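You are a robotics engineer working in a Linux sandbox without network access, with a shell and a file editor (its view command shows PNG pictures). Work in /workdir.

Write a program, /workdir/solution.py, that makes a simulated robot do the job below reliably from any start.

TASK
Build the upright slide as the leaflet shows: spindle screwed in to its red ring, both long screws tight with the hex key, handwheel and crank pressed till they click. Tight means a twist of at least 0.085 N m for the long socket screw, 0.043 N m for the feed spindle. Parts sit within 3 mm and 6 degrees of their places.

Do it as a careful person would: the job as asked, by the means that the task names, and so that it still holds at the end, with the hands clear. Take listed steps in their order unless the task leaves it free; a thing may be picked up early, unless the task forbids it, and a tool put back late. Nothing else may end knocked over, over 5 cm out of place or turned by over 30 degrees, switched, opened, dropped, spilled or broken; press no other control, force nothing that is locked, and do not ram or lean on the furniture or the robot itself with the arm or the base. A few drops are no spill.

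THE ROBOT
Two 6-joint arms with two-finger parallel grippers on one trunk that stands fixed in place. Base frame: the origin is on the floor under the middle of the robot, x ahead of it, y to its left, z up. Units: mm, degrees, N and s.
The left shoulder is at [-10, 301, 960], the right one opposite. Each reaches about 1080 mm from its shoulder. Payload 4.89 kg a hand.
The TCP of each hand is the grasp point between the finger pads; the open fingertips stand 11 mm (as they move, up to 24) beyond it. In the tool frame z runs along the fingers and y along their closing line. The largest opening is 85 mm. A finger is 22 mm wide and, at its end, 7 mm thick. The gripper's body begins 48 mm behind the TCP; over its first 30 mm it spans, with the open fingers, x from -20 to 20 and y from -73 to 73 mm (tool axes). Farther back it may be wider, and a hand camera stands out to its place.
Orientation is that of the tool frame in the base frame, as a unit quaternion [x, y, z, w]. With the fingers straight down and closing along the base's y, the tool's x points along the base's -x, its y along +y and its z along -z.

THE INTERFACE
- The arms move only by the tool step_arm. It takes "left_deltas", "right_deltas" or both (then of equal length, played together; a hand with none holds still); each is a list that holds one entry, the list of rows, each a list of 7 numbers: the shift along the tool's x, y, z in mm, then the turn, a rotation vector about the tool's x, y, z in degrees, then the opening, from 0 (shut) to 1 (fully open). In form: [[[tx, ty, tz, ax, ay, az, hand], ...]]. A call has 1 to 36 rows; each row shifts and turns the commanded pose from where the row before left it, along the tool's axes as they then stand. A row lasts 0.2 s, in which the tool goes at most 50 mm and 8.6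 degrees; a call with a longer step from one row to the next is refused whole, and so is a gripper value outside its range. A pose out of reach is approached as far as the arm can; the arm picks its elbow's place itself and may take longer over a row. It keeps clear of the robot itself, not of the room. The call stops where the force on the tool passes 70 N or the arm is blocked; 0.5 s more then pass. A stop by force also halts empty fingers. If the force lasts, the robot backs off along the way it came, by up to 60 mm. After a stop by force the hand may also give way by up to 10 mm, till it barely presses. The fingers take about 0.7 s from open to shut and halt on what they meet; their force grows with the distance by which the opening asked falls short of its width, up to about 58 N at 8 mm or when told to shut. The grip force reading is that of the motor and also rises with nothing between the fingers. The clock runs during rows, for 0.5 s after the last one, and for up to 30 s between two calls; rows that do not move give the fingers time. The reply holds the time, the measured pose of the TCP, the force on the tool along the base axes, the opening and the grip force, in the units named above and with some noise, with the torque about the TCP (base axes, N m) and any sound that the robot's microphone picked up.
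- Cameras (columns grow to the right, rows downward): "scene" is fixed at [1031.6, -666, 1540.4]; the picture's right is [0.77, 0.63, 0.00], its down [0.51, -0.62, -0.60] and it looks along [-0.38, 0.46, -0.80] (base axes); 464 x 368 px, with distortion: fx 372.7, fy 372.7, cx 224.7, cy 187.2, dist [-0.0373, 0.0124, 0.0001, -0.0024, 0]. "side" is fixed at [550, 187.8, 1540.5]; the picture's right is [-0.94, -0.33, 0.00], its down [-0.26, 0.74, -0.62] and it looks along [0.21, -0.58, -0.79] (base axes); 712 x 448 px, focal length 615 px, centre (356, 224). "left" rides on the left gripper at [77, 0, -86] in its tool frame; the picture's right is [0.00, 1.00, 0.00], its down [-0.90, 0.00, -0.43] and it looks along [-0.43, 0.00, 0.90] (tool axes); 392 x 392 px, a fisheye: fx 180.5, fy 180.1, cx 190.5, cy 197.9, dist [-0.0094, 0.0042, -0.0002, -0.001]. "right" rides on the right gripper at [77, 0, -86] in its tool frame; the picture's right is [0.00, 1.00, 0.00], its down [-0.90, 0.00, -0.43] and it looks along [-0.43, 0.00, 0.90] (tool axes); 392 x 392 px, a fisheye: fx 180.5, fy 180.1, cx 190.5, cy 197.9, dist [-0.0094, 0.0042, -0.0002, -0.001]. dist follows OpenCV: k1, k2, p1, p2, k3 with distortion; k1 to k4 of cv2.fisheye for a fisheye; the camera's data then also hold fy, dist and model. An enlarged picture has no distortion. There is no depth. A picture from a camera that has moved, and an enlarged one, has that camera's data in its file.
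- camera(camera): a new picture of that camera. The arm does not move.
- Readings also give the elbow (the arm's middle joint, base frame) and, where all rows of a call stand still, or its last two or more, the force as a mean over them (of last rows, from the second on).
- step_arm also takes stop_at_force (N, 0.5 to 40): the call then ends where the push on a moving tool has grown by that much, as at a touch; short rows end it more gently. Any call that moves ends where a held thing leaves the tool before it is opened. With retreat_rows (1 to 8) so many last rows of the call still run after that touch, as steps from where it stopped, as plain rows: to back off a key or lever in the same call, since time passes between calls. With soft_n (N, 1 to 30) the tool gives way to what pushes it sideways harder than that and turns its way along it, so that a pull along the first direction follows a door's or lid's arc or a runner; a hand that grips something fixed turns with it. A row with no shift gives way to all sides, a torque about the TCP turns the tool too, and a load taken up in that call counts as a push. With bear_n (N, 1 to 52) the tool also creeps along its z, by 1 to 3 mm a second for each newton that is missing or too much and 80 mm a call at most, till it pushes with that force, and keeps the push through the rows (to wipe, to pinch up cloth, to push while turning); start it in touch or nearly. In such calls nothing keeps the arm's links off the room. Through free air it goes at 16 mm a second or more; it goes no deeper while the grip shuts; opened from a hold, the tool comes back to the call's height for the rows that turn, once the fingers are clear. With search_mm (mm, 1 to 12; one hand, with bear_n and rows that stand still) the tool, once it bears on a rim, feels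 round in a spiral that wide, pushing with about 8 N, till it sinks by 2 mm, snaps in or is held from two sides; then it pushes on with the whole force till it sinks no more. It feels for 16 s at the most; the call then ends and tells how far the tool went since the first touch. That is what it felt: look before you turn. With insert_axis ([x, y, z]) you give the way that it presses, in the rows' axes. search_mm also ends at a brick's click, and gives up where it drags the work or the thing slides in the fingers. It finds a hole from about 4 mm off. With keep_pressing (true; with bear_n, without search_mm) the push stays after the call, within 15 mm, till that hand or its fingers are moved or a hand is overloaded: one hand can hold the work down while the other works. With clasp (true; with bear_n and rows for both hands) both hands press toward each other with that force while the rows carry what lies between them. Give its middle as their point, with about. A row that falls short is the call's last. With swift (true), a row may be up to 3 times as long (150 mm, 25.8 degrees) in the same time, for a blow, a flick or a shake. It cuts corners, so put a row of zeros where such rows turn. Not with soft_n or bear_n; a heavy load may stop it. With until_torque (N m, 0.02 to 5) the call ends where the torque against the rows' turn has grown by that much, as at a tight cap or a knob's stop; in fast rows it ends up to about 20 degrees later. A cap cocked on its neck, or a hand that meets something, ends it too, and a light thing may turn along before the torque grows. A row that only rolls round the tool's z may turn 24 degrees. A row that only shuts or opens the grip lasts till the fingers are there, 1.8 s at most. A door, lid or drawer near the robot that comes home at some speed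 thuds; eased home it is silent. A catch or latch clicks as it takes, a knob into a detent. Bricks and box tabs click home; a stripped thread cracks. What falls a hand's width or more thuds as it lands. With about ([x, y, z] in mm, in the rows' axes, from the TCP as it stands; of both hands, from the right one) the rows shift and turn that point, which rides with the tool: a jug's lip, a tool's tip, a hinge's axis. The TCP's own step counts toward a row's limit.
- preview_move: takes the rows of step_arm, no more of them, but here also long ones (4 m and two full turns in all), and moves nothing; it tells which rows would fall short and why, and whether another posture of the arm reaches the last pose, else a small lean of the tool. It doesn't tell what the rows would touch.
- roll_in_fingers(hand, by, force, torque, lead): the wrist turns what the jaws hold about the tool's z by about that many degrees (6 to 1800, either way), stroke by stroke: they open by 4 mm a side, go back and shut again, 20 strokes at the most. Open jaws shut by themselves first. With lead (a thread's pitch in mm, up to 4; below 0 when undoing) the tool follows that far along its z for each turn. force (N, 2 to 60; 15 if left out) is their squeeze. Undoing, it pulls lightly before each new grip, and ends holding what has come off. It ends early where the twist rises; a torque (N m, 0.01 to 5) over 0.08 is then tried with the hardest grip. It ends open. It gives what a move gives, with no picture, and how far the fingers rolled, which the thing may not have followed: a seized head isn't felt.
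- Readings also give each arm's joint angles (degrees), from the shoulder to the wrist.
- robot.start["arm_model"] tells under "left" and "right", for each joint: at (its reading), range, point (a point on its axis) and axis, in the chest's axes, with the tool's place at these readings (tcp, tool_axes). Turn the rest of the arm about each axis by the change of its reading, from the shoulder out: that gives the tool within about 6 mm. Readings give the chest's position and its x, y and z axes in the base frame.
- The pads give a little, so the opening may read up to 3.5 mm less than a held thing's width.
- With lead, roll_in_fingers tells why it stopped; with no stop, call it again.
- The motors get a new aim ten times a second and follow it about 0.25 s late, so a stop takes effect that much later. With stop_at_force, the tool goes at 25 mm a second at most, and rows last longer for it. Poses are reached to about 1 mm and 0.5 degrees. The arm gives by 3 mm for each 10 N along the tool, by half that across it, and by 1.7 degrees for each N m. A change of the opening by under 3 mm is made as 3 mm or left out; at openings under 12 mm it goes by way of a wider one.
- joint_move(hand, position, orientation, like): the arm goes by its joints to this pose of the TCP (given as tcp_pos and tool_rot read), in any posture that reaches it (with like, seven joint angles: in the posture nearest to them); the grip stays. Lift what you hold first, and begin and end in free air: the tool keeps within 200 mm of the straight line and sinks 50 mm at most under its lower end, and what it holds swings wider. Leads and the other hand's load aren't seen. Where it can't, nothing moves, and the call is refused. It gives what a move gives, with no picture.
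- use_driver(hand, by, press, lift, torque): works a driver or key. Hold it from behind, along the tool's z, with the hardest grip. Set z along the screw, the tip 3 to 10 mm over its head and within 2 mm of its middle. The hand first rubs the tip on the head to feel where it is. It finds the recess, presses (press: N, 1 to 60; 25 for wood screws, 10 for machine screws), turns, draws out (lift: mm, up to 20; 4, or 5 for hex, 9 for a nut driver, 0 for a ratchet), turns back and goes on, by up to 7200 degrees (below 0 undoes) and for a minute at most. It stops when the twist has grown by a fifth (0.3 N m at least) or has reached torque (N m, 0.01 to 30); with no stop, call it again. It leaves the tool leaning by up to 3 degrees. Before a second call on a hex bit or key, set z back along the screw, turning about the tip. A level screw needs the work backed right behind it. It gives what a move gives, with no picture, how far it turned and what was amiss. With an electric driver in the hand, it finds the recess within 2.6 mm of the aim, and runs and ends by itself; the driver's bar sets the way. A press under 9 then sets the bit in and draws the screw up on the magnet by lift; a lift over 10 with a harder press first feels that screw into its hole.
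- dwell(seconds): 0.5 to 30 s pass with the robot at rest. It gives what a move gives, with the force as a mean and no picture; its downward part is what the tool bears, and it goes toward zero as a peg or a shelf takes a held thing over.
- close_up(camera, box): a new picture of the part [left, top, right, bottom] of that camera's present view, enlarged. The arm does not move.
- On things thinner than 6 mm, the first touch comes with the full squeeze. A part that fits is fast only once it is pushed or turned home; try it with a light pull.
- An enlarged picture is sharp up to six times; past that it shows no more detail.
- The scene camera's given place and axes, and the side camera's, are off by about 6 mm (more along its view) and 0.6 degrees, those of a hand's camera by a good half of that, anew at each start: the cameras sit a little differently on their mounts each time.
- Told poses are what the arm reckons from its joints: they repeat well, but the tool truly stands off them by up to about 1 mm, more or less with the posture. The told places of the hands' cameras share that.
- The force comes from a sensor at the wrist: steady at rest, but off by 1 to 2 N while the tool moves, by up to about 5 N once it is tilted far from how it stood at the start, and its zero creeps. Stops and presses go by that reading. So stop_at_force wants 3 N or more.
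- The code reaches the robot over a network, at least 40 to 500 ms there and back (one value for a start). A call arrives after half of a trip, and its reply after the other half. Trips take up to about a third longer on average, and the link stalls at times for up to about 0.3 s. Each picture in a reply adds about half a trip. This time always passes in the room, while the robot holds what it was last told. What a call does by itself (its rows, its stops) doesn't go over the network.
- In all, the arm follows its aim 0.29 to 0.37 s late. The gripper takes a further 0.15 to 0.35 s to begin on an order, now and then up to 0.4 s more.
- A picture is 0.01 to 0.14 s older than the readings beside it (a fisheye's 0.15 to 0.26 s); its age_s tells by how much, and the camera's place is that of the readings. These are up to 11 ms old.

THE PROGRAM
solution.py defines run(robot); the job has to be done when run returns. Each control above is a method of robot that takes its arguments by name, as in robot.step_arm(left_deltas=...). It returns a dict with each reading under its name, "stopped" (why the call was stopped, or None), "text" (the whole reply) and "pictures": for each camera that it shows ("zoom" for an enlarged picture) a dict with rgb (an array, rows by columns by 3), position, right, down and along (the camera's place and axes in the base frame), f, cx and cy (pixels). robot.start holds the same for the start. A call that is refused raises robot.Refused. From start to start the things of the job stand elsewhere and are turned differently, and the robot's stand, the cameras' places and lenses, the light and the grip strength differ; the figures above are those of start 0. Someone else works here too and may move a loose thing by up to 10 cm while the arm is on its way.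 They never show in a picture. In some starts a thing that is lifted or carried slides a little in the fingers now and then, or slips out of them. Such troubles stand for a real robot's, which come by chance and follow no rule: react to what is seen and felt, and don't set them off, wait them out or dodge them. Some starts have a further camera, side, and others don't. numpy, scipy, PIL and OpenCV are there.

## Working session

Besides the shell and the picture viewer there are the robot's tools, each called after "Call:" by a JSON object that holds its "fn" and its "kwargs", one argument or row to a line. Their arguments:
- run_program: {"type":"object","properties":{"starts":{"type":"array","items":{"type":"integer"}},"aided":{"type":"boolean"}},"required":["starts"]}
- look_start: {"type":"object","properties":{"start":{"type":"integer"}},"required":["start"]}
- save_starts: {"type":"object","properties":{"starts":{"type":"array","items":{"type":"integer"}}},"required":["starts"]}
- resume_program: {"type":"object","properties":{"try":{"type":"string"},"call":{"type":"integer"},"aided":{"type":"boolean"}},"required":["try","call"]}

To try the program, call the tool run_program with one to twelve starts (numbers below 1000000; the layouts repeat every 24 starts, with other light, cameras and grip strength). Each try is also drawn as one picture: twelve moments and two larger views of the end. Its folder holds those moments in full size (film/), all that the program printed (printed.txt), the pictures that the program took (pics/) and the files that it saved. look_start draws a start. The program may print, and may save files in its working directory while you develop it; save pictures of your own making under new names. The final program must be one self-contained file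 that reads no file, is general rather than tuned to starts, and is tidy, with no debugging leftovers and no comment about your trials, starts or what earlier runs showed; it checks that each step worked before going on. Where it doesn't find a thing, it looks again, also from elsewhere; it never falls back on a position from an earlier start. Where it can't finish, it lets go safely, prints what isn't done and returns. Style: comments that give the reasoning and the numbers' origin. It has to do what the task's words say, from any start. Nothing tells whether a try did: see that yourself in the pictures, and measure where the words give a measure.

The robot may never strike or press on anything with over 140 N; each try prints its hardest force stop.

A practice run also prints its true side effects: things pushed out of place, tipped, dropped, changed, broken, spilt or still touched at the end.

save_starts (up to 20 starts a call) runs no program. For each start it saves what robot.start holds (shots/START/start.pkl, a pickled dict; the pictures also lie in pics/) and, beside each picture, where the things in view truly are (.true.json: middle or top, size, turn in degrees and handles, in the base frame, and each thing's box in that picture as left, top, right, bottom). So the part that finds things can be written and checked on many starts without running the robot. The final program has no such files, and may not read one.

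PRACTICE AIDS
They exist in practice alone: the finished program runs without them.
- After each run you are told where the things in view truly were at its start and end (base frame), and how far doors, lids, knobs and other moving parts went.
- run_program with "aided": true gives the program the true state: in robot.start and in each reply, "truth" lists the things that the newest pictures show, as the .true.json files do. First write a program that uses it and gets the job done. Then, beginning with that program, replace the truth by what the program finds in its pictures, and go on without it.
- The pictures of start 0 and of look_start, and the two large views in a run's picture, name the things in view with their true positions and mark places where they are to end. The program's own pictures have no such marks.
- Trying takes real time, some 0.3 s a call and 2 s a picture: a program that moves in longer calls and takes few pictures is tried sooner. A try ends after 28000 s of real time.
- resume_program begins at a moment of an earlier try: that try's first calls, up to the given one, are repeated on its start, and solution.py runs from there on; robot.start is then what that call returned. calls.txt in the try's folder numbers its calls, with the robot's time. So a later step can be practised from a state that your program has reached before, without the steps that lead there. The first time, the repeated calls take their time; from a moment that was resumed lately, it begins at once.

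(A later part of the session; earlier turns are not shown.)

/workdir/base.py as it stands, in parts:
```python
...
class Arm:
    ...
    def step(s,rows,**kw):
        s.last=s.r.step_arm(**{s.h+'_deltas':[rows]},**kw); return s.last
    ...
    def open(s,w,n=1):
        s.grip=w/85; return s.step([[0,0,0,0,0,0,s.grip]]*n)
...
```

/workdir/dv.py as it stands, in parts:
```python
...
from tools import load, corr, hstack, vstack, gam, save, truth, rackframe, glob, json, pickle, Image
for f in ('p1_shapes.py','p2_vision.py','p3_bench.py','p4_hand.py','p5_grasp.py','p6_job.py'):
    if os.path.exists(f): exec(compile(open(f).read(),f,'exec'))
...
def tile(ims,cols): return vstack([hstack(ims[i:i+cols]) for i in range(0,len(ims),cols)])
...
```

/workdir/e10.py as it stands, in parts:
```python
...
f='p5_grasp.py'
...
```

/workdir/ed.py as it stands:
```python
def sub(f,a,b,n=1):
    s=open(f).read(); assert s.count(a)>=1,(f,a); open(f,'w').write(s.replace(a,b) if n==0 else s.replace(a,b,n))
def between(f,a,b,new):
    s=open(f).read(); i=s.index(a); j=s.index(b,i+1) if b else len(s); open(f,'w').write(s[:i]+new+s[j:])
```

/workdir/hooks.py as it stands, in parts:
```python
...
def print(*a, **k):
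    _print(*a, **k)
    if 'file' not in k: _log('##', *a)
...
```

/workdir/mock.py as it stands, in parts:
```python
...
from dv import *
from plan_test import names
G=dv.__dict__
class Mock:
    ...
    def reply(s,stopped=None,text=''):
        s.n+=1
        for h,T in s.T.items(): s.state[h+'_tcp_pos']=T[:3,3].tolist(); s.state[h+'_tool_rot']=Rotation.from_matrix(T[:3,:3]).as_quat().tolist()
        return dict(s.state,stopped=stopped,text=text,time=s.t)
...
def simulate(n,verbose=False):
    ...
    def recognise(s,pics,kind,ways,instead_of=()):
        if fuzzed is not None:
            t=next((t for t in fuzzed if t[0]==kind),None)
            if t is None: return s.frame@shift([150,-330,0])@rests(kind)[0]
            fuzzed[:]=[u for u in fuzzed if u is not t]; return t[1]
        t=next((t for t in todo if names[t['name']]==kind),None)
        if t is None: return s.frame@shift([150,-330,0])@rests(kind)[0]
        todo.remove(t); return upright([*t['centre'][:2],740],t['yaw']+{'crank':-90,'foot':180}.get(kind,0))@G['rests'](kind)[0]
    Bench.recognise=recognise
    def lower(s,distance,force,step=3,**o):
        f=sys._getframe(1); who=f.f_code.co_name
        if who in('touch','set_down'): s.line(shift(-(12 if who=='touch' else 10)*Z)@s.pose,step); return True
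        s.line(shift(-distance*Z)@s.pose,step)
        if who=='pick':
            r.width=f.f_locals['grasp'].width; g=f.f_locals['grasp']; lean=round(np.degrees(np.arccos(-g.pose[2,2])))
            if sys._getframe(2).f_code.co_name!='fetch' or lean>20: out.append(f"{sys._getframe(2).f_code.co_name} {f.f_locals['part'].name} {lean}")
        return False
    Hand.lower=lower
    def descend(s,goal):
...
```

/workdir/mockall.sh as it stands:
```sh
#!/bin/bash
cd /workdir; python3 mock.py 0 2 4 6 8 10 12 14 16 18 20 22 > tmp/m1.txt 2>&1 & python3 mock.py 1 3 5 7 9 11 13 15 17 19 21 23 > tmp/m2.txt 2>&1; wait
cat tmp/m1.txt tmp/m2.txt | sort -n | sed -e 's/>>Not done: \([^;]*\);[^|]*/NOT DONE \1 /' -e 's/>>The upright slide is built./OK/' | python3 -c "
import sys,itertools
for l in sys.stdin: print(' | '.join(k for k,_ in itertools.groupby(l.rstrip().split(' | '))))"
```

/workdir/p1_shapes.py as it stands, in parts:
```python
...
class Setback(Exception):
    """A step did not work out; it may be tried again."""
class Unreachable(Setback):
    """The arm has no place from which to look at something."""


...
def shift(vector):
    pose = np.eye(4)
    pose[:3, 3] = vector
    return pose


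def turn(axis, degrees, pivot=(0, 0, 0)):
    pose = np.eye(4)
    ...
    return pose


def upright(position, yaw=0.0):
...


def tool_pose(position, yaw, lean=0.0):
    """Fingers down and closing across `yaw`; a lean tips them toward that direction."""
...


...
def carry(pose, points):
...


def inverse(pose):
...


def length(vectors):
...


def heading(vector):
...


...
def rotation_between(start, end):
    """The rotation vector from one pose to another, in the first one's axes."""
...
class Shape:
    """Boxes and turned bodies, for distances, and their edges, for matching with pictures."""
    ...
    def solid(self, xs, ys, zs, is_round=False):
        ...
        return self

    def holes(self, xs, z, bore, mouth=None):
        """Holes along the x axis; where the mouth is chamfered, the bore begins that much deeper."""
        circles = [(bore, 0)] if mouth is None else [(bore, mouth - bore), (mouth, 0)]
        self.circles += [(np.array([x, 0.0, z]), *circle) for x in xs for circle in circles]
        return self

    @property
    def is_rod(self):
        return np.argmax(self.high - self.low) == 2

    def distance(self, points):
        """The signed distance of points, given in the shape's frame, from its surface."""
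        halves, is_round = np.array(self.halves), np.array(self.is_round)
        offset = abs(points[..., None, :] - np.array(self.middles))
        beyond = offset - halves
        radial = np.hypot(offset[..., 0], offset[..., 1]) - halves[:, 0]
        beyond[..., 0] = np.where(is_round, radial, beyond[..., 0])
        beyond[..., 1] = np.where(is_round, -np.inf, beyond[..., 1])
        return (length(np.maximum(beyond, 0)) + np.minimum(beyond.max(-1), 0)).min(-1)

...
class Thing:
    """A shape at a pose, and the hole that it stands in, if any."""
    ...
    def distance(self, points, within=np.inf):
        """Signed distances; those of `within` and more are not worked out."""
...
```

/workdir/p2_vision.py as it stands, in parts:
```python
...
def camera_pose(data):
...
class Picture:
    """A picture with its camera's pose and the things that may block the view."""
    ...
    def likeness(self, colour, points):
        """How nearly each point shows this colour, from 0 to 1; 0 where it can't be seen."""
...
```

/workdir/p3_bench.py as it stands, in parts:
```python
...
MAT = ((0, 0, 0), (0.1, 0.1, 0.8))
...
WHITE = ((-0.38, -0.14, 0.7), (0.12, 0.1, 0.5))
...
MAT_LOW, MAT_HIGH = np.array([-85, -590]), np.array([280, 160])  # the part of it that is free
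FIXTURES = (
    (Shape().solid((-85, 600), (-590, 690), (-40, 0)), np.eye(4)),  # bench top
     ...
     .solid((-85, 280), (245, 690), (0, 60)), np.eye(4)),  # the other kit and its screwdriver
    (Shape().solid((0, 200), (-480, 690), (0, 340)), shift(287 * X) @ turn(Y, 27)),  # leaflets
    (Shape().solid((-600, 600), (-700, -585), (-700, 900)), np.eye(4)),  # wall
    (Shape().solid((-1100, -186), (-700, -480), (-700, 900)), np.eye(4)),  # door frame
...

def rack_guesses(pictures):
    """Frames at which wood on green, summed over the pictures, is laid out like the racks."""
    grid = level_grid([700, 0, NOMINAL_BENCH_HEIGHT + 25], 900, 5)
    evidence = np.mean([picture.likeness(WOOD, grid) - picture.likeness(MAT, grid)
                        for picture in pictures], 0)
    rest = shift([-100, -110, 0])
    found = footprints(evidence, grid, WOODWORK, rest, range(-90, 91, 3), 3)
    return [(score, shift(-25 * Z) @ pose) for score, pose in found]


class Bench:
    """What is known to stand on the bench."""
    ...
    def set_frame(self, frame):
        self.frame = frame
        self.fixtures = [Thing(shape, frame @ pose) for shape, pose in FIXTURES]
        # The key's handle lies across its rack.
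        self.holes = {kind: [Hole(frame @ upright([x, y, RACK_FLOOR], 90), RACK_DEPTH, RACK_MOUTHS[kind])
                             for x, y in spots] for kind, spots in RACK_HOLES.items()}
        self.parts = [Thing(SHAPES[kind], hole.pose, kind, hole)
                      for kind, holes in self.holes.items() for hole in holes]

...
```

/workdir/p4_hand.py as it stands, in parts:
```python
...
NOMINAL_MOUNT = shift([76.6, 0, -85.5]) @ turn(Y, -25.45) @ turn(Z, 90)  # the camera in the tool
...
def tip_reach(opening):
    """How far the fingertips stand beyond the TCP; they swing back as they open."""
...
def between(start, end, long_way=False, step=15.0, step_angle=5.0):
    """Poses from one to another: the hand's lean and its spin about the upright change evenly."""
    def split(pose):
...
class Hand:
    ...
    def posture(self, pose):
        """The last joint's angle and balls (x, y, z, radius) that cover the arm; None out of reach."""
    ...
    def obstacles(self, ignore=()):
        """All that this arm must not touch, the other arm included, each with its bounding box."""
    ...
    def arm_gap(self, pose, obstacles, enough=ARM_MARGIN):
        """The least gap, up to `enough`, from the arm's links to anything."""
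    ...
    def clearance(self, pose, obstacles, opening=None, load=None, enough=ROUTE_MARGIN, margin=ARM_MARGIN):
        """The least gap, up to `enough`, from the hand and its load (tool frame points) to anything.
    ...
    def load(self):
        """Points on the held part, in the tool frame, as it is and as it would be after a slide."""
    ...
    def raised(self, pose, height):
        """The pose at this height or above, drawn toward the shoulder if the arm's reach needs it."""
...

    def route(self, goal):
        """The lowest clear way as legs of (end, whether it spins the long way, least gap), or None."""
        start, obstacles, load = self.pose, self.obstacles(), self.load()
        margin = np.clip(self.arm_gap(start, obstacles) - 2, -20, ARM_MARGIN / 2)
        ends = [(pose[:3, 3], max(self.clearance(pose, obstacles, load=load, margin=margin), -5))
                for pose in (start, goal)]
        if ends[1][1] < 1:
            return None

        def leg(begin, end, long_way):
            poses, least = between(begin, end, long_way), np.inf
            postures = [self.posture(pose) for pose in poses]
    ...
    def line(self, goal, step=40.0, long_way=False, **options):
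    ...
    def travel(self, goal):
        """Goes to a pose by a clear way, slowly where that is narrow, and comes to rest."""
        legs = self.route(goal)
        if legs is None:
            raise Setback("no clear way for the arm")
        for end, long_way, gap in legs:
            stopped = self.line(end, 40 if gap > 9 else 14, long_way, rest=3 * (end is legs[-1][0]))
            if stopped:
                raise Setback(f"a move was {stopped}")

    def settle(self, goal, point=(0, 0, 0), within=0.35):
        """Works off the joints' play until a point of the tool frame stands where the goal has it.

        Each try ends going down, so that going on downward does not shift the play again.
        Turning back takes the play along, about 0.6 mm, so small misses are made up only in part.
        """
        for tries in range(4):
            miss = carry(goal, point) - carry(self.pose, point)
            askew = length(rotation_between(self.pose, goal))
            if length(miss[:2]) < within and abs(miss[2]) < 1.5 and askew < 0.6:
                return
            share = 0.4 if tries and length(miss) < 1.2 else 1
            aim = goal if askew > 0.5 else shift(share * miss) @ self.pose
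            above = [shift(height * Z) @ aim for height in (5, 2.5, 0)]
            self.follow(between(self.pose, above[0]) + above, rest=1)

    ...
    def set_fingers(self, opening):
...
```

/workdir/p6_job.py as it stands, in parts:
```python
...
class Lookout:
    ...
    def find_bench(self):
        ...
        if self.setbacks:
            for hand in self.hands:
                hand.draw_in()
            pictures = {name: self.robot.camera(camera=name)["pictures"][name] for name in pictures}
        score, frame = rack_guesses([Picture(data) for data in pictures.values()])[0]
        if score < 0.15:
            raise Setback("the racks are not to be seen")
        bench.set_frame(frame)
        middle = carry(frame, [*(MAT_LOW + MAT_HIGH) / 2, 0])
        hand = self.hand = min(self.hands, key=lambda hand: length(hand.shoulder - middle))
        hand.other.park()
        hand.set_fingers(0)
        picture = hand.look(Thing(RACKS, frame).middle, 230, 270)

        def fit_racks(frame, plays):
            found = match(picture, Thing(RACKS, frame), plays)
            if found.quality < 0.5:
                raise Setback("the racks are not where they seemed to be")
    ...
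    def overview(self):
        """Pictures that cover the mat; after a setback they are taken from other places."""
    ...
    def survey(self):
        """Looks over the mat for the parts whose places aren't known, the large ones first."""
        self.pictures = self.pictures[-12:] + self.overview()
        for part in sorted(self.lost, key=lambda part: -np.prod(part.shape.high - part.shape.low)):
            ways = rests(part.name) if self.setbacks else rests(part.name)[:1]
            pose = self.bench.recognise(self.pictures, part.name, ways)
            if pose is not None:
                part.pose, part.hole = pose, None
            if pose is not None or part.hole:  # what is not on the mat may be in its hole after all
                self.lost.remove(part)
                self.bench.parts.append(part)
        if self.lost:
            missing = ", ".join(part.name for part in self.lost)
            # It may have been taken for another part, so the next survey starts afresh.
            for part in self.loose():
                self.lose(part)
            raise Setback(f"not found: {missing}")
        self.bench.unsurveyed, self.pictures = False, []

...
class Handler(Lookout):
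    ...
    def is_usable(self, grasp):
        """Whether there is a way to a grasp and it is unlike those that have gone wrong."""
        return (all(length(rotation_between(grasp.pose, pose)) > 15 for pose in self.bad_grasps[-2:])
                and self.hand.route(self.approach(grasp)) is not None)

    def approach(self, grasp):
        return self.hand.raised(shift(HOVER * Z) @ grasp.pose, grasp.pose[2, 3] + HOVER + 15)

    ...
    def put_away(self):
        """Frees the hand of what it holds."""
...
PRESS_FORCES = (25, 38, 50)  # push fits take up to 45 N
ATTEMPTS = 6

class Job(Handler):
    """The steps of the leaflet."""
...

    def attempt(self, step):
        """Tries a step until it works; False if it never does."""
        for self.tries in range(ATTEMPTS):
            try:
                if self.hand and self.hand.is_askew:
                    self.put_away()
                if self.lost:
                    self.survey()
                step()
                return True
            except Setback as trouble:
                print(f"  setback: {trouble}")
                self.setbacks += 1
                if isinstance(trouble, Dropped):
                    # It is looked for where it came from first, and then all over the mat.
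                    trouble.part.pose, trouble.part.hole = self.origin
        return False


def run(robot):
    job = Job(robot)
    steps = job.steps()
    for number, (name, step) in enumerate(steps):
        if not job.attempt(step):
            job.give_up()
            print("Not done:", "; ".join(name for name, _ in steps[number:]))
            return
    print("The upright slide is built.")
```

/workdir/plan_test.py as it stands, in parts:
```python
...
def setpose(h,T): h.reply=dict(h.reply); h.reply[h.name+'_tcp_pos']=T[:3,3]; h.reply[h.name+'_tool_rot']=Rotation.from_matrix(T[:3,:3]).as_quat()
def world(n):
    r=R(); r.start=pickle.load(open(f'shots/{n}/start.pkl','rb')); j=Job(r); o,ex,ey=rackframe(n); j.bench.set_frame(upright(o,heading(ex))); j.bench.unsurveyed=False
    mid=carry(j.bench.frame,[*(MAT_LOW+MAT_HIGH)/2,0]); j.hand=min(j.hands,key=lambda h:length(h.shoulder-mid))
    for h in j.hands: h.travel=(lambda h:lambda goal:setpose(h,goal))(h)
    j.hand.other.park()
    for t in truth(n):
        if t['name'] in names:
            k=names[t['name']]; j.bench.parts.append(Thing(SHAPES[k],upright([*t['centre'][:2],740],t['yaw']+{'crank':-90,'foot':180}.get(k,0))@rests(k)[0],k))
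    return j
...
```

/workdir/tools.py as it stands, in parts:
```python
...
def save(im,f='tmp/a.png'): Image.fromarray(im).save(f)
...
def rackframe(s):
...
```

View /workdir/tmp/v.png

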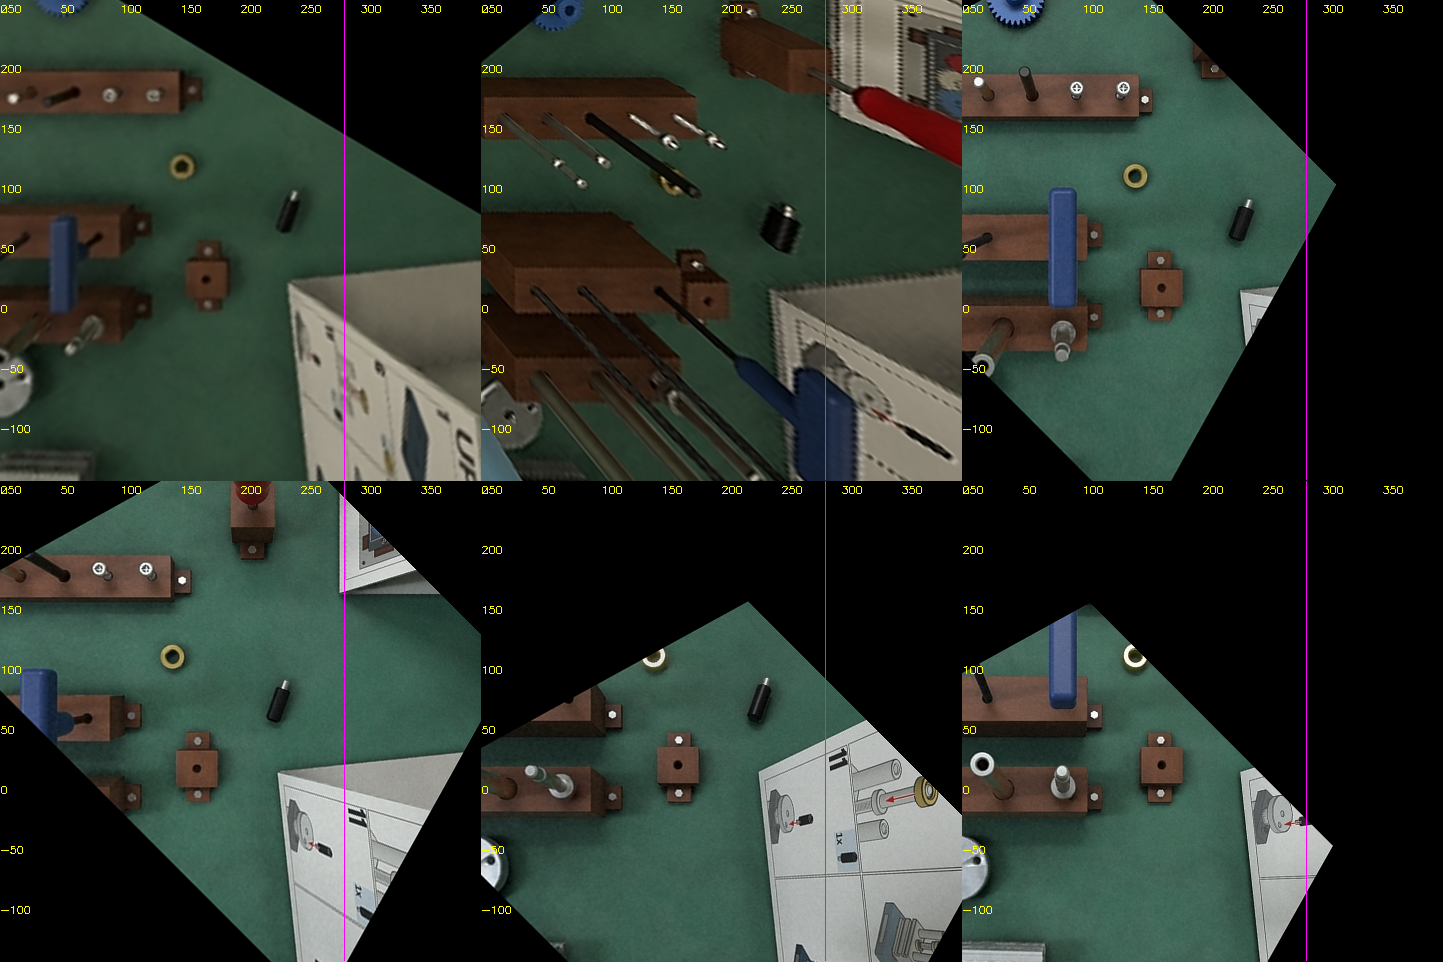

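```bash
cd /workdir && cat > leaf.py <<'E'
from dv import *
import re
seen=set()
for run in sorted(glob.glob('runs/04[01]_*')+glob.glob('runs/03[089]_*'),reverse=True):
    s=int(run.split('start')[1]); n=s%24
    o,ex,ey=rackframe(n); F=upright(o,heading(ex))
    L=open(run+'/log.txt').read().splitlines()
    i=next(i for i,l in enumerate(L) if '] survey ' in l); end=int(re.search(r'\| *(\d+)\]',L[i]).group(1))
    files=[f for f in sorted(glob.glob(run+'/pics/*_zoom.png')) if int(f.split('/')[-1][:3])<=end+1][-12:]
    pics=[Picture(load(f)) for f in files]
    t0=time.time()
    ys=np.arange(-330,331,10.); frames=[F@upright([x,-150,0],a) for x in range(200,360,3) for a in range(-20,21)]
    P=np.array([carry(f,np.stack([np.c_[0*ys+d,ys,0*ys] for d in (-5,5)])) for f in frames])
    hit=np.max([p.likeness(MAT,P[:,0])*p.likeness(WHITE,P[:,1]) for p in pics],0)
    k=hit.sum(1).argmax(); f=inverse(F)@frames[k]; h=ys[ndimage.median_filter(hit[k],3)>0.3]
    print(s,n,'x',f[0,3].round(),'slant',round(heading(f[:3,0])),'score',hit[k].sum().round(1),'ends',*(carry(f,[[0,h.min(),0],[0,h.max(),0]])[:,:2].round() if len(h) else ()),np.ptp(h) if len(h) else 0,''.join(' .:#'[int(v*3.99)] for v in hit[k]),f'{time.time()-t0:.1f}')
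E
python3 leaf.py
```

```text
191 23 x 287.0 slant -8 score 35.0 ends [ 279. -209.] [326. 127.] 340.0                            ###################################      0.6
190 22 x 320.0 slant -6 score 29.0 ends [ 314. -210.] [343.  69.] 280.0                            #############################            0.5
188 20 x 248.0 slant 6 score 34.8 ends [ 266. -319.] [230.  19.] 340.0                 ###################################                 0.5
185 17 x 275.0 slant -3 score 43.0 ends [ 263. -380.] [292. 180.] 560.0           ##########################################              # 0.6
184 16 x 305.0 slant -10 score 31.0 ends [ 296. -199.] [348.  96.] 300.0                             ###############################         0.6
155 11 x 302.0 slant 0 score 23.0 ends [ 302. -180.] [302.  40.] 220.0                               #######################               0.5
148 4 x 302.0 slant -15 score 23.7 ends [ 289. -198.] [349.  24.] 230.0                             ########################                0.5
163 19 x 314.0 slant 4 score 34.0 ends [ 320. -230.] [291. 179.] 410.0                          #################################        # 0.5
162 18 x 311.0 slant 7 score 24.0 ends [ 311. -150.] [283.  78.] 230.0                                  ########################           0.5
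157 13 x 305.0 slant -4 score 28.8 ends [ 288. -389.] [317.  20.] 410.0          ####             #########################                 0.5
156 12 x 287.0 slant -15 score 34.7 ends [ 261. -247.] [349.  82.] 340.0                        ##################################:          0.5
155 11 x 302.0 slant -1 score 22.5 ends [ 301. -180.] [305.  40.] 220.0                               .######################               0.5
152 8 x 299.0 slant 1 score 29.0 ends [ 300. -180.] [293. 180.] 360.0                               ############################        # 0.5
151 7 x 308.0 slant -2 score 28.0 ends [ 307. -170.] [317. 100.] 270.0                                ############################         0.5
150 6 x 275.0 slant 4 score 25.0 ends [ 281. -230.] [264.  10.] 240.0                          #########################                  0.6
149 5 x 299.0 slant 8 score 21.0 ends [ 309. -219.] [281. -21.] 200.0                           #####################                     0.6
148 4 x 302.0 slant -15 score 23.6 ends [ 289. -198.] [349.  24.] 230.0                             ########################                0.6
146 2 x 296.0 slant -2 score 36.0 ends [ 294. -200.] [306. 150.] 350.0                             ####################################    0.6
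144 0 x 308.0 slant 1 score 33.0 ends [ 309. -210.] [303. 110.] 320.0                            #################################        0.6
140 20 x 254.0 slant 6 score 36.0 ends [ 273. -329.] [236.  19.] 350.0                ####################################                 0.6
136 16 x 293.0 slant -11 score 43.0 ends [ 259. -327.] [339.  86.] 420.0                ###########################################          0.6
134 14 x 320.0 slant 6 score 32.1 ends [ 327. -220.] [295.  89.] 310.0                           ################################          0.6
133 13 x 305.0 slant -4 score 31.7 ends [ 288. -389.] [318.  30.] 420.0          ######           ##########################                0.6
125 5 x 299.0 slant 9 score 21.0 ends [ 310. -219.] [279. -22.] 200.0                           #####################                     0.6
120 0 x 308.0 slant 1 score 33.0 ends [ 309. -200.] [303. 120.] 320.0                             #################################       0.6
99 3 x 293.0 slant 12 score 21.1 ends [ 308. -218.] [266. -23.] 200.0                           #####################                     0.6
117 21 x 272.0 slant -3 score 30.3 ends [ 268. -220.] [289. 180.] 400.0                           #############################          .# 0.6
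111 15 x 305.0 slant 4 score 23.8 ends [ 306. -160.] [282. 179.] 340.0                                 #######################           # 0.6
108 12 x 284.0 slant -15 score 34.0 ends [ 258. -247.] [344.  72.] 330.0                        ##################################           0.6
106 10 x 287.0 slant -4 score 42.0 ends [ 275. -320.] [304.  89.] 410.0                 ##########################################          0.6
105 9 x 302.0 slant 3 score 25.3 ends [ 303. -170.] [285. 180.] 350.0                                ########################          :# 0.6
87 15 x 305.0 slant 4 score 22.7 ends [ 306. -160.] [290.  59.] 220.0                                 ######################:             0.6
84 12 x 293.0 slant -14 score 34.9 ends [ 269. -247.] [351.  83.] 340.0                        ###################################          0.6
82 10 x 281.0 slant -4 score 42.0 ends [ 269. -320.] [298.  89.] 410.0                 ##########################################          0.6
81 9 x 302.0 slant 3 score 25.1 ends [ 303. -170.] [285. 180.] 350.0                                ########################           # 0.6
75 3 x 290.0 slant 11 score 20.5 ends [ 303. -219.] [265. -22.] 200.0                           ####################.                     0.6
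73 1 x 278.0 slant -5 score 31.0 ends [ 269. -250.] [295.  49.] 300.0                        ###############################              0.6
```

```bash
cd /workdir && grep -n "pick ('crank'\|relocate\|stand " runs/041_start190/log.txt | cut -c1-250; python3 - <<'E'
import json,glob
for f in sorted(glob.glob('runs/041_start190/pics/*.json'))[-1:]: print(f,open(f).read()[:400])
E
ls runs/041_start190 | grep -v "^m[0-9]"; tail -12 runs/041_start190/calls.txt
```

```text
335:[1233.9|496] stand ('key', array([776.25, -22.9 , 797.76])) cpu 1.2
398:[1419.2|588] pick ('crank', '[ 862.15 -162.09  765.72] z[-0. -0. -1.] yaw -146', 27, 'w', 12.9, 'hold', '[-28.2    0.    17.65] z[ 1. -0. -0.] yaw -118') cpu 0.0
403:[1436.7|597] relocate ('crank', array([ 820.52, -331.43,  747.69])) cpu 1.2
411:[1455.6|607] pick ('crank', '[ 831.31 -324.82  768.08] z[-0.28 -0.19 -0.94] yaw -146', 27, 'w', 12.9, 'hold', '[-21.22   0.    30.26] z[ 0.94  0.   -0.34] yaw -180') cpu 0.0
runs/041_start190/pics/673_zoom.json {"position": [797.6, -292.1, 1045.6], "right": [0.8048, 0.5935, 0.0032], "down": [0.4333, -0.584, -0.6865], "along": [-0.4056, 0.5539, -0.7271], "f": 1019.1, "cx": 180.8, "cy": 39.4, "age_s": 0.235}
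calls.txt
film
film.png
log.txt
pics
printed.txt
solution.py
616 1473.6 s step_arm
617 1476.7 s step_arm
618 1478.7 s step_arm
619 1480.6 s step_arm
620 1482.5 s step_arm
621 1484.4 s step_arm
622 1486.1 s step_arm
623 1487.8 s step_arm
624 1489.5 s step_arm
625 1491.2 s step_arm
626 1492.9 s step_arm
627 1494.5 s step_arm
```

```bash
cd /workdir && cat > dbg3.py <<'E'
import mock,dv,sys,numpy as np
from dv import *
old=Job.press
def press(s):
    if s.built[-1].name=='crank':
        c=load('runs/041_start190/pics/673_zoom.png'); T=camera_pose(c)@inverse(NOMINAL_MOUNT); T[:3,3]=[781.3,-269.8,935.1]
        u,_,v=np.linalg.svd(T[:3,:3]); T[:3,:3]=u@v
        s.robot.T['right']=T; h=s.hand; h.reply=s.robot.reply(); print('mock crank',s.built[-1].top)
        M=shift([753.5,-231,0]-s.built[-1].top*[1,1,0])
        h.set_fingers(0); ob=h.obstacles()
        print('start',T[:3,2],T[:3,0],h.posture(T) and h.posture(T)[0],h.arm_gap(T,ob,50),h.clearance(T,ob,enough=50))
        for dz in range(0,200,25): P=shift(dz*Z)@T; print(dz,h.posture(P) and h.posture(P)[0])
        point=s.built[-1].top
        for yaw in range(0,360,30):
            g=tool_pose(point+(tip_reach(0)+12)*Z,yaw); print(yaw,h.posture(g) and round(h.posture(g)[0]),h.route(g) is not None)
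        sys.exit()
    old(s)
Job.press=press
mock.simulate(22)
E
python3 dbg3.py 2>&1 | tail -24
```

```text
mock crank [ 754. -230.  922.]
start [-1.  1. -0.] [-0.  0.  1.] -18.155361869842256 7.047071077260725 -inf
0 -18.155361869842256
25 None
50 None
75 None
100 None
125 None
150 None
175 None
0 -5 True
30 25 True
60 55 True
90 85 True
120 115 True
150 145 True
180 None False
210 -155 True
240 -125 True
270 -95 True
300 -65 True
330 -35 True
```

```bash
cd /workdir && cat > dbg3.py <<'E'
import mock,dv,sys,numpy as np
from dv import *
np.set_printoptions(precision=2)
old=Job.press
def press(s):
    if s.built[-1].name=='crank':
        c=load('runs/041_start190/pics/673_zoom.png'); T0=camera_pose(c)@inverse(NOMINAL_MOUNT); T0[:3,3]=[781.3,-269.8,935.1]
        u,_,v=np.linalg.svd(T0[:3,:3]); T0[:3,:3]=u@v; rng=np.random.default_rng(0); h=s.hand; print(T0)
        for k in range(12):
            T=shift(rng.uniform(-3,3,3))@T0@turn(rng.uniform(-1,1,3),1)
            s.robot.T['right']=T; h.reply=s.robot.reply(); h.set_fingers(0); ob=h.obstacles(); point=s.built[-1].top
            p=h.posture(T)
            if p:
                d=[(round(float((t.distance(p[1][:,:3])-p[1][:,3]).min())),i) for i,t in enumerate(ob[0])]
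            print(p and round(p[0]),p and sorted(d)[:2],[int(h.route(tool_pose(point+(tip_reach(0)+12)*Z,yaw)) is not None) for yaw in range(0,360,30)])
        sys.exit()
    old(s)
Job.press=press
mock.simulate(22)
E
python3 dbg3.py 2>&1 | tail -24
```

```text
[[  -0.22    0.8    -0.55  781.3 ]
 [   0.29    0.59    0.75 -269.8 ]
 [   0.93    0.     -0.36  935.1 ]
 [   0.      0.      0.      1.  ]]
-19 [(4, 6), (41, 5)] [1, 1, 1, 1, 1, 1, 0, 1, 1, 1, 1, 1]
None None [1, 1, 1, 1, 1, 1, 0, 1, 1, 1, 1, 1]
-18 [(5, 6), (40, 5)] [0, 0, 0, 0, 0, 0, 0, 0, 0, 0, 0, 0]
-18 [(5, 6), (42, 5)] [1, 1, 1, 1, 1, 1, 0, 1, 1, 1, 1, 1]
None None [1, 1, 1, 1, 1, 1, 0, 1, 1, 1, 1, 1]
None None [1, 1, 1, 1, 1, 1, 0, 1, 1, 1, 1, 1]
-18 [(8, 6), (46, 5)] [1, 1, 1, 1, 1, 1, 0, 1, 1, 1, 1, 1]
None None [1, 1, 1, 1, 1, 1, 0, 1, 1, 1, 1, 1]
-17 [(6, 6), (45, 5)] [1, 1, 1, 1, 1, 1, 0, 1, 1, 1, 1, 1]
-18 [(7, 6), (45, 5)] [1, 1, 1, 1, 1, 1, 0, 1, 1, 1, 1, 1]
-19 [(6, 6), (44, 5)] [1, 1, 1, 1, 1, 1, 0, 1, 1, 1, 1, 1]
-19 [(6, 6), (45, 5)] [1, 1, 1, 1, 1, 1, 0, 1, 1, 1, 1, 1]
```

```bash
cd /workdir && cat > e12.py <<'E'
from ed import *
f='p3_bench.py'
sub(f,'''    (Shape().solid((0, 200), (-480, 690), (0, 340)), shift(287 * X) @ turn(Y, 27)),  # leaflets
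''','''    (Shape().solid((0, 200), (165, 690), (0, 340)), shift(280 * X) @ turn(Y, LEAFLET_LEAN)),  # its leaflet
''')
sub(f,'''FIXTURES = (''','''LEAFLET_LEAN = 27
FIXTURES = (''')
sub(f,'''def rack_guesses(pictures):''','''def leaflet(frame, ends):
    """A leaflet that leans back from its lower edge, which runs along the frame's y."""
    return Thing(Shape().solid((-5, 200), ends, (0, 340)), frame @ turn(Y, LEAFLET_LEAN))


def rack_guesses(pictures):''')
sub(f,'''        self.fixtures = [Thing(shape, frame @ pose) for shape, pose in FIXTURES]
''','''        self.fixtures = [Thing(shape, frame @ pose) for shape, pose in FIXTURES]
        self.fixtures.append(leaflet(frame @ shift(235 * X), (-480, 170)))  # as near as it may be, until seen
''')
sub(f,'''    @property
    def height(self):''','''    def find_leaflet(self, pictures):
        """The slide's leaflet stands loose; its lower edge is a long line between mat and white."""
        along = np.arange(-320, 321, 10)
        frames = [self.frame @ upright([x, -150, 0], slant) for x in range(200, 380, 3) for slant in range(-20, 21)]
        before, behind = (np.array([carry(frame, np.outer(along, Y) + side * X) for frame in frames])
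                          for side in (-5, 5))
        edges = np.max([picture.likeness(MAT, before) * picture.likeness(WHITE, behind) for picture in pictures], 0)
        best = edges.sum(1).argmax()
        seen = along[edges[best] > 0.5]
        if len(seen) < 10:
            raise Setback("the leaflet is not to be seen")
        bare = along[np.max([picture.likeness(MAT, behind[best]) for picture in pictures], 0) > 0.5]
        ends = bare[bare < np.median(seen)].max(initial=along[0]), bare[bare > np.median(seen)].min(initial=along[-1])
        self.fixtures[-1] = leaflet(frames[best], ends)

    @property
    def height(self):''')
f='p6_job.py'
sub(f,'''        self.pictures = self.pictures[-12:] + self.overview()
''','''        self.pictures = self.pictures[-12:] + self.overview()
        self.bench.find_leaflet(self.pictures)
''')
between(f,'        return (all(length(rotation_between(grasp.pose, pose)) > 15','    def approach(self, grasp):','''        return (all(length(rotation_between(grasp.pose, pose)) > 12 or length((grasp.pose - pose)[:3, 3]) > 25
                    for pose in self.bad_grasps) and self.hand.route(self.approach(grasp)) is not None)

''')
sub(f,'ATTEMPTS = 6','ATTEMPTS = 8')
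between(f,'    def attempt(self, step):','def run(robot):','''    def attempt(self, step):
        """Tries a step until it works; False if it never does."""
        is_cornered = False
        for self.tries in range(ATTEMPTS):
            try:
                if is_cornered:
                    self.hand.regroup()
                if self.hand and self.hand.is_askew:
                    self.put_away()
                if self.lost:
                    self.survey()
                step()
                return True
            except Setback as trouble:
                print(f"  setback: {trouble}")
                self.setbacks += 1
                is_cornered = isinstance(trouble, Unreachable)
                if isinstance(trouble, Dropped):
                    # It is looked for where it came from first, and then all over the mat.
                    trouble.part.pose, trouble.part.hole = self.origin
        return False


''')
sub(f,'''        middle = carry(frame, [*(MAT_LOW + MAT_HIGH) / 2, 0])
        hand = self.hand = min(self.hands, key=lambda hand: length(hand.shoulder - middle))''','''        hand = self.hand = min(self.hands, key=lambda hand: length(hand.shoulder - bench.middle))''')
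sub('p3_bench.py','''    @property
    def things(self):''','''    @property
    def middle(self):
        return carry(self.frame, [*(MAT_LOW + MAT_HIGH) / 2, 0])

    @property
    def things(self):''')
sub('p1_shapes.py','"""The arm has no place from which to look at something."""','"""The arm finds no way to a place."""')
f='p4_hand.py'
sub(f,'''    def route(self, goal):''','''    def route(self, goal, start=None):''')
sub(f,'''        start, obstacles, load = self.pose, self.obstacles(), self.load()
''','''        start, obstacles, load = self.pose if start is None else start, self.obstacles(), self.load()
''')
sub(f,'raise Setback("no clear way for the arm")','raise Unreachable("no clear way for the arm")')
sub(f,'''    def settle(self, goal''','''    def regroup(self):
        """Leaves a corner for a pose high over the mat, by way of any pose near by that leads there."""
        middle = self.bench.middle
        goal = self.raised(tool_pose(middle, heading(middle - self.shoulder)), middle[2] + 300)
        for way, twist in np.random.default_rng(0).uniform(-1, 1, (60, 2, 3)) * np.linspace(0, 1, 60)[:, None, None]:
            via = shift(100 * way) @ self.pose @ turn(twist, 25)
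            if self.posture(via) and self.route(via) is not None and self.route(goal, via) is not None:
                self.travel(via)
                return self.travel(goal)

    def settle(self, goal''')
E
python3 e12.py && python3 - <<'E'
import re
s=open('/workdir/mock.py').read()
s=s.replace("    Bench.recognise=recognise\n","    Bench.recognise=recognise\n    Bench.find_leaflet=lambda s,p:set_leaflet(s,n)\n").replace("from plan_test import names","from plan_test import names,set_leaflet")
open('/workdir/mock.py','w').write(s)
s=open('/workdir/plan_test.py').read()
s=s.replace("def world(n):","def set_leaflet(b,n):\n    x,a,lo,hi=pickle.load(open('leaflets.pkl','rb'))[n]; b.fixtures[-1]=leaflet(b.frame@upright([x,-150,0],a),(lo,hi))\ndef world(n):").replace("j.bench.unsurveyed=False\n","j.bench.unsurveyed=False; set_leaflet(j.bench,n)\n",1)
open('/workdir/plan_test.py','w').write(s)
E
cat > leaf.py <<'E'
from dv import *
import re
out={}
for run in sorted(glob.glob('runs/04[01]_*')+glob.glob('runs/03[089]_*')):
    s=int(run.split('start')[1]); n=s%24
    o,ex,ey=rackframe(n); F=upright(o,heading(ex))
    L=open(run+'/log.txt').read().splitlines()
    i=next(i for i,l in enumerate(L) if '] survey ' in l); end=int(re.search(r'\| *(\d+)\]',L[i]).group(1))
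    files=[f for f in sorted(glob.glob(run+'/pics/*_zoom.png')) if int(f.split('/')[-1][:3])<=end+1][-12:]
    b=Bench(); b.set_frame(F); b.find_leaflet([Picture(load(f)) for f in files]); t=b.fixtures[-1]; f=inverse(F)@t.pose@turn(Y,-27)
    out[n]=(f[0,3].round(),round(heading(f[:3,0])),t.shape.low[1],t.shape.high[1])
for n in sorted(out): print(n,*out[n],end=' | ')
pickle.dump(out,open('leaflets.pkl','wb'))
E
python3 leaf.py; python3 dbg3.py 2>&1 | tail -12
```

```text
0 308.0 1 -320.0 270.0 | 1 278.0 -5 -320.0 210.0 | 2 296.0 -2 -320.0 310.0 | 3 293.0 12 -320.0 90.0 | 4 302.0 -15 -320.0 280.0 | 5 299.0 8 -320.0 140.0 | 6 275.0 4 -320.0 130.0 | 7 308.0 -2 110.0 120.0 | 8 299.0 0 -320.0 260.0 | 9 302.0 3 -320.0 220.0 | 10 287.0 -4 -320.0 250.0 | 11 302.0 0 -320.0 200.0 | 12 287.0 -15 -320.0 250.0 | 13 305.0 -4 -320.0 180.0 | 14 320.0 7 -320.0 240.0 | 15 305.0 6 -320.0 210.0 | 16 305.0 -10 -320.0 250.0 | 17 275.0 -3 -320.0 180.0 | 18 311.0 7 -320.0 240.0 | 19 314.0 4 -320.0 250.0 | 20 248.0 6 -320.0 170.0 | 21 272.0 -3 -320.0 210.0 | 22 320.0 -6 -320.0 230.0 | 23 287.0 -8 -320.0 290.0 | -19 [(4, 6), (41, 5)] [1, 1, 1, 1, 1, 1, 0, 1, 1, 1, 1, 1]
None None [1, 1, 1, 1, 1, 1, 0, 1, 1, 1, 1, 1]
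-18 [(5, 6), (40, 5)] [0, 0, 0, 0, 0, 0, 0, 0, 0, 0, 0, 0]
-18 [(5, 6), (42, 5)] [1, 1, 1, 1, 1, 1, 0, 1, 1, 1, 1, 1]
None None [1, 1, 1, 1, 1, 1, 0, 1, 1, 1, 1, 1]
None None [1, 1, 1, 1, 1, 1, 0, 1, 1, 1, 1, 1]
-18 [(8, 6), (46, 5)] [1, 1, 1, 1, 1, 1, 0, 1, 1, 1, 1, 1]
None None [1, 1, 1, 1, 1, 1, 0, 1, 1, 1, 1, 1]
-17 [(6, 6), (45, 5)] [1, 1, 1, 1, 1, 1, 0, 1, 1, 1, 1, 1]
-18 [(7, 6), (45, 5)] [1, 1, 1, 1, 1, 1, 0, 1, 1, 1, 1, 1]
-19 [(6, 6), (44, 5)] [1, 1, 1, 1, 1, 1, 0, 1, 1, 1, 1, 1]
-19 [(6, 6), (45, 5)] [1, 1, 1, 1, 1, 1, 0, 1, 1, 1, 1, 1]
```

```bash
cd /workdir && python3 - <<'E'
from dv import *
import re
run='runs/040_start151'; o,ex,ey=rackframe(7); F=upright(o,heading(ex))
L=open(run+'/log.txt').read().splitlines()
i=next(i for i,l in enumerate(L) if '] survey ' in l); end=int(re.search(r'\| *(\d+)\]',L[i]).group(1))
files=[f for f in sorted(glob.glob(run+'/pics/*_zoom.png')) if int(f.split('/')[-1][:3])<=end+1][-12:]
fr=F@upright([308,-150,0],-2); along=np.arange(-320,321,10); P=carry(fr,np.outer(along,Y)+5*X); ims=[]
for f in files:
    p=Picture(load(f)); l=p.likeness(MAT,P); print(f[-12:],''.join(' .:#'[int(v*3.99)] for v in l))
    if l[43]>0.5: ims.append(np.asarray(p.lens['rgb']))
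save(tile(ims,3),'tmp/v.png')
E
```

```text
017_zoom.png                                                                  
020_zoom.png                                                                  
022_zoom.png                                                                  
025_zoom.png                                                                  
033_zoom.png                                                                  
036_zoom.png                                          ######                  
038_zoom.png                                                           ###### 
041_zoom.png                                                                  
043_zoom.png                                                                  
045_zoom.png                                                                  
048_zoom.png                                                                  
050_zoom.png                                                                  
```

View /workdir/tmp/v.png

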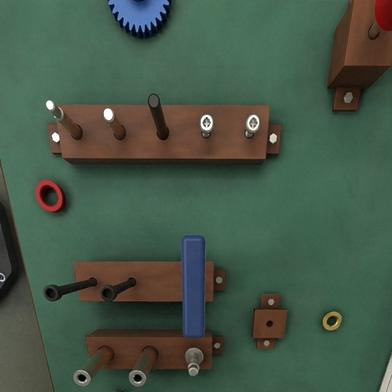

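```bash
cd /workdir && cat > e13.py <<'E'
from ed import *
between('p3_bench.py','    def find_leaflet(self, pictures):','    @property\n    def height','''    def find_leaflet(self, pictures):
        """The slide's leaflet stands loose; its lower edge is a long line between mat and white."""
        def beside(frames, side):
            return np.array([carry(frame, np.outer(along, Y) + side * X) for frame in frames])

        along = np.arange(-320, 321, 10)
        frames = [self.frame @ upright([x, -150, 0], slant) for x in range(200, 380, 3) for slant in range(-20, 21)]
        before, behind = beside(frames, -5), beside(frames, 5)
        edges = np.max([picture.likeness(MAT, before) * picture.likeness(WHITE, behind) for picture in pictures], 0)
        best = edges.sum(1).argmax()
        seen = along[edges[best] > 0.5]
        if len(seen) >= 10:
            # It ends only where the mat is seen to go on past that line.
            beyond = beside([frames[best]], 20)[0]
            bare = along[np.max([picture.likeness(MAT, beyond) for picture in pictures], 0) > 0.5]
            low, high = np.percentile(seen, (15, 85))
            self.fixtures[-1] = leaflet(frames[best], (max([along[0], *bare[bare < low]]),
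                                                       min([along[-1], *bare[bare > high]])))

''')
E
python3 e13.py; python3 leaf.py; cat > dbg4.py <<'E'
import mock,dv,sys,numpy as np
from dv import *
old=Job.press; first=[1]
def press(s):
    if s.built[-1].name=='crank' and first:
        first.pop()
        c=load('runs/041_start190/pics/673_zoom.png'); T0=camera_pose(c)@inverse(NOMINAL_MOUNT); T0[:3,3]=[781.3,-269.8,935.1]
        u,_,v=np.linalg.svd(T0[:3,:3]); T0[:3,:3]=u@v; rng=np.random.default_rng(0); h=s.hand
        for k in range(60):
            T=shift(rng.uniform(-3,3,3))@T0@turn(rng.uniform(-1,1,3),1)
            s.robot.T['right']=T; h.reply=s.robot.reply(); h.set_fingers(0); point=s.built[-1].top
            if h.route(tool_pose(point+(tip_reach(0)+12)*Z,0)) is None:
                t=time.time(); h.regroup(); print(k,'stuck ->',h.pose[:3,3],round(time.time()-t,1))
        sys.exit()
    old(s)
Job.press=press
mock.simulate(22)
E
python3 dbg4.py | tail; ./mockall.sh 2>&1 | cut -c1-220
```

```text
0 308.0 1 -320.0 270.0 | 1 278.0 -5 -320.0 210.0 | 2 296.0 -2 -320.0 310.0 | 3 293.0 12 -320.0 140.0 | 4 302.0 -15 -320.0 320.0 | 5 299.0 8 -320.0 140.0 | 6 275.0 4 -320.0 170.0 | 7 308.0 -2 -320.0 260.0 | 8 299.0 0 -320.0 260.0 | 9 302.0 3 -320.0 220.0 | 10 287.0 -4 -320.0 250.0 | 11 302.0 0 -320.0 200.0 | 12 287.0 -15 -320.0 250.0 | 13 305.0 -4 -320.0 180.0 | 14 320.0 7 -320.0 240.0 | 15 305.0 6 -320.0 210.0 | 16 305.0 -10 -320.0 250.0 | 17 275.0 -3 -320.0 180.0 | 18 311.0 7 -320.0 240.0 | 19 314.0 4 -320.0 250.0 | 20 248.0 6 -320.0 170.0 | 21 272.0 -3 -320.0 210.0 | 22 320.0 -6 -320.0 230.0 | 23 287.0 -8 -320.0 300.0 | 2 stuck -> [ 782. -305. 1040.] 0.1
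21 stuck -> [ 783. -305. 1040.] 0.1
33 stuck -> [ 782. -305. 1040.] 0.1
43 stuck -> [ 783. -305. 1040.] 0.1
54 stuck -> [ 783. -305. 1040.] 0.1
0 | L0 | OK | 433 calls 94 pics 1094s cpu 21
1 | L1 | move table 15 | OK | 455 calls 96 pics 1166s cpu 23
2 | L2 | move crank 0 | OK | 449 calls 96 pics 1154s cpu 18
3 | L3 | move head plate 25 | stand key [91. 68.  4.] | move crank 15 | OK | 519 calls 108 pics 1282s cpu 29
4 | L4 | move buffer ring 25 | OK | 454 calls 96 pics 1163s cpu 18
5 | L5 | move crank 0 | OK | 448 calls 96 pics 1121s cpu 17
6 | L6 | move collar 25 | OK | 453 calls 96 pics 1162s cpu 18
7 | L7 | move foot 0 | OK | 451 calls 96 pics 1146s cpu 17
8 | L8 | move buffer ring 35 | move table 35 | OK | 463 calls 98 pics 1195s cpu 17
9 | L9 | move table 0 | move foot 0 | move crank 25 | OK | 494 calls 101 pics 1195s cpu 42
10 | L10 | move crank 0 | OK | 444 calls 96 pics 1094s cpu 21
11 | L11 | move foot 0 | move collar 25 | move buffer ring 25 | OK | 497 calls 100 pics 1235s cpu 24
12 | L12 | move foot 0 | move buffer ring 25 | stand key [ 121. -374.    0.] | move thrust ring 25 | move head plate 15 | OK | 552 calls 112 pics 1351s cpu 45
13 | L13 | OK | 429 calls 94 pics 1086s cpu 19
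14 | L14 | OK | 429 calls 94 pics 1085s cpu 18
15 | L15 | move foot 0 | move head plate 15 | move crank 55 | stand key [ -37. -280.    0.] | move thrust ring 15 | OK | 559 calls 112 pics 1358s cpu 46
16 | L16 | move crank 0 | OK | 449 calls 96 pics 1117s cpu 21
17 | L17 | move foot 0 | move crank 15 | OK | 471 calls 99 pics 1165s cpu 23
18 | L18 | move crank 35 | move table 45 | move head plate 35 | OK | 494 calls 101 pics 1267s cpu 27
19 | L19 | move head plate 35 | move crank 25 | OK | 461 calls 98 pics 1155s cpu 20
20 | L20 | move crank 0 | OK | 446 calls 96 pics 1109s cpu 22
21 | L21 | move foot 15 | stand key [91. 68.  4.] | move collar 0 | move crank 0 | OK | 538 calls 110 pics 1289s cpu 98
22 | L22 | move crank 0 | OK | 450 calls 96 pics 1117s cpu 20
23 | L23 | move head plate 25 | move crank 0 | OK | 463 calls 98 pics 1140s cpu 23
```

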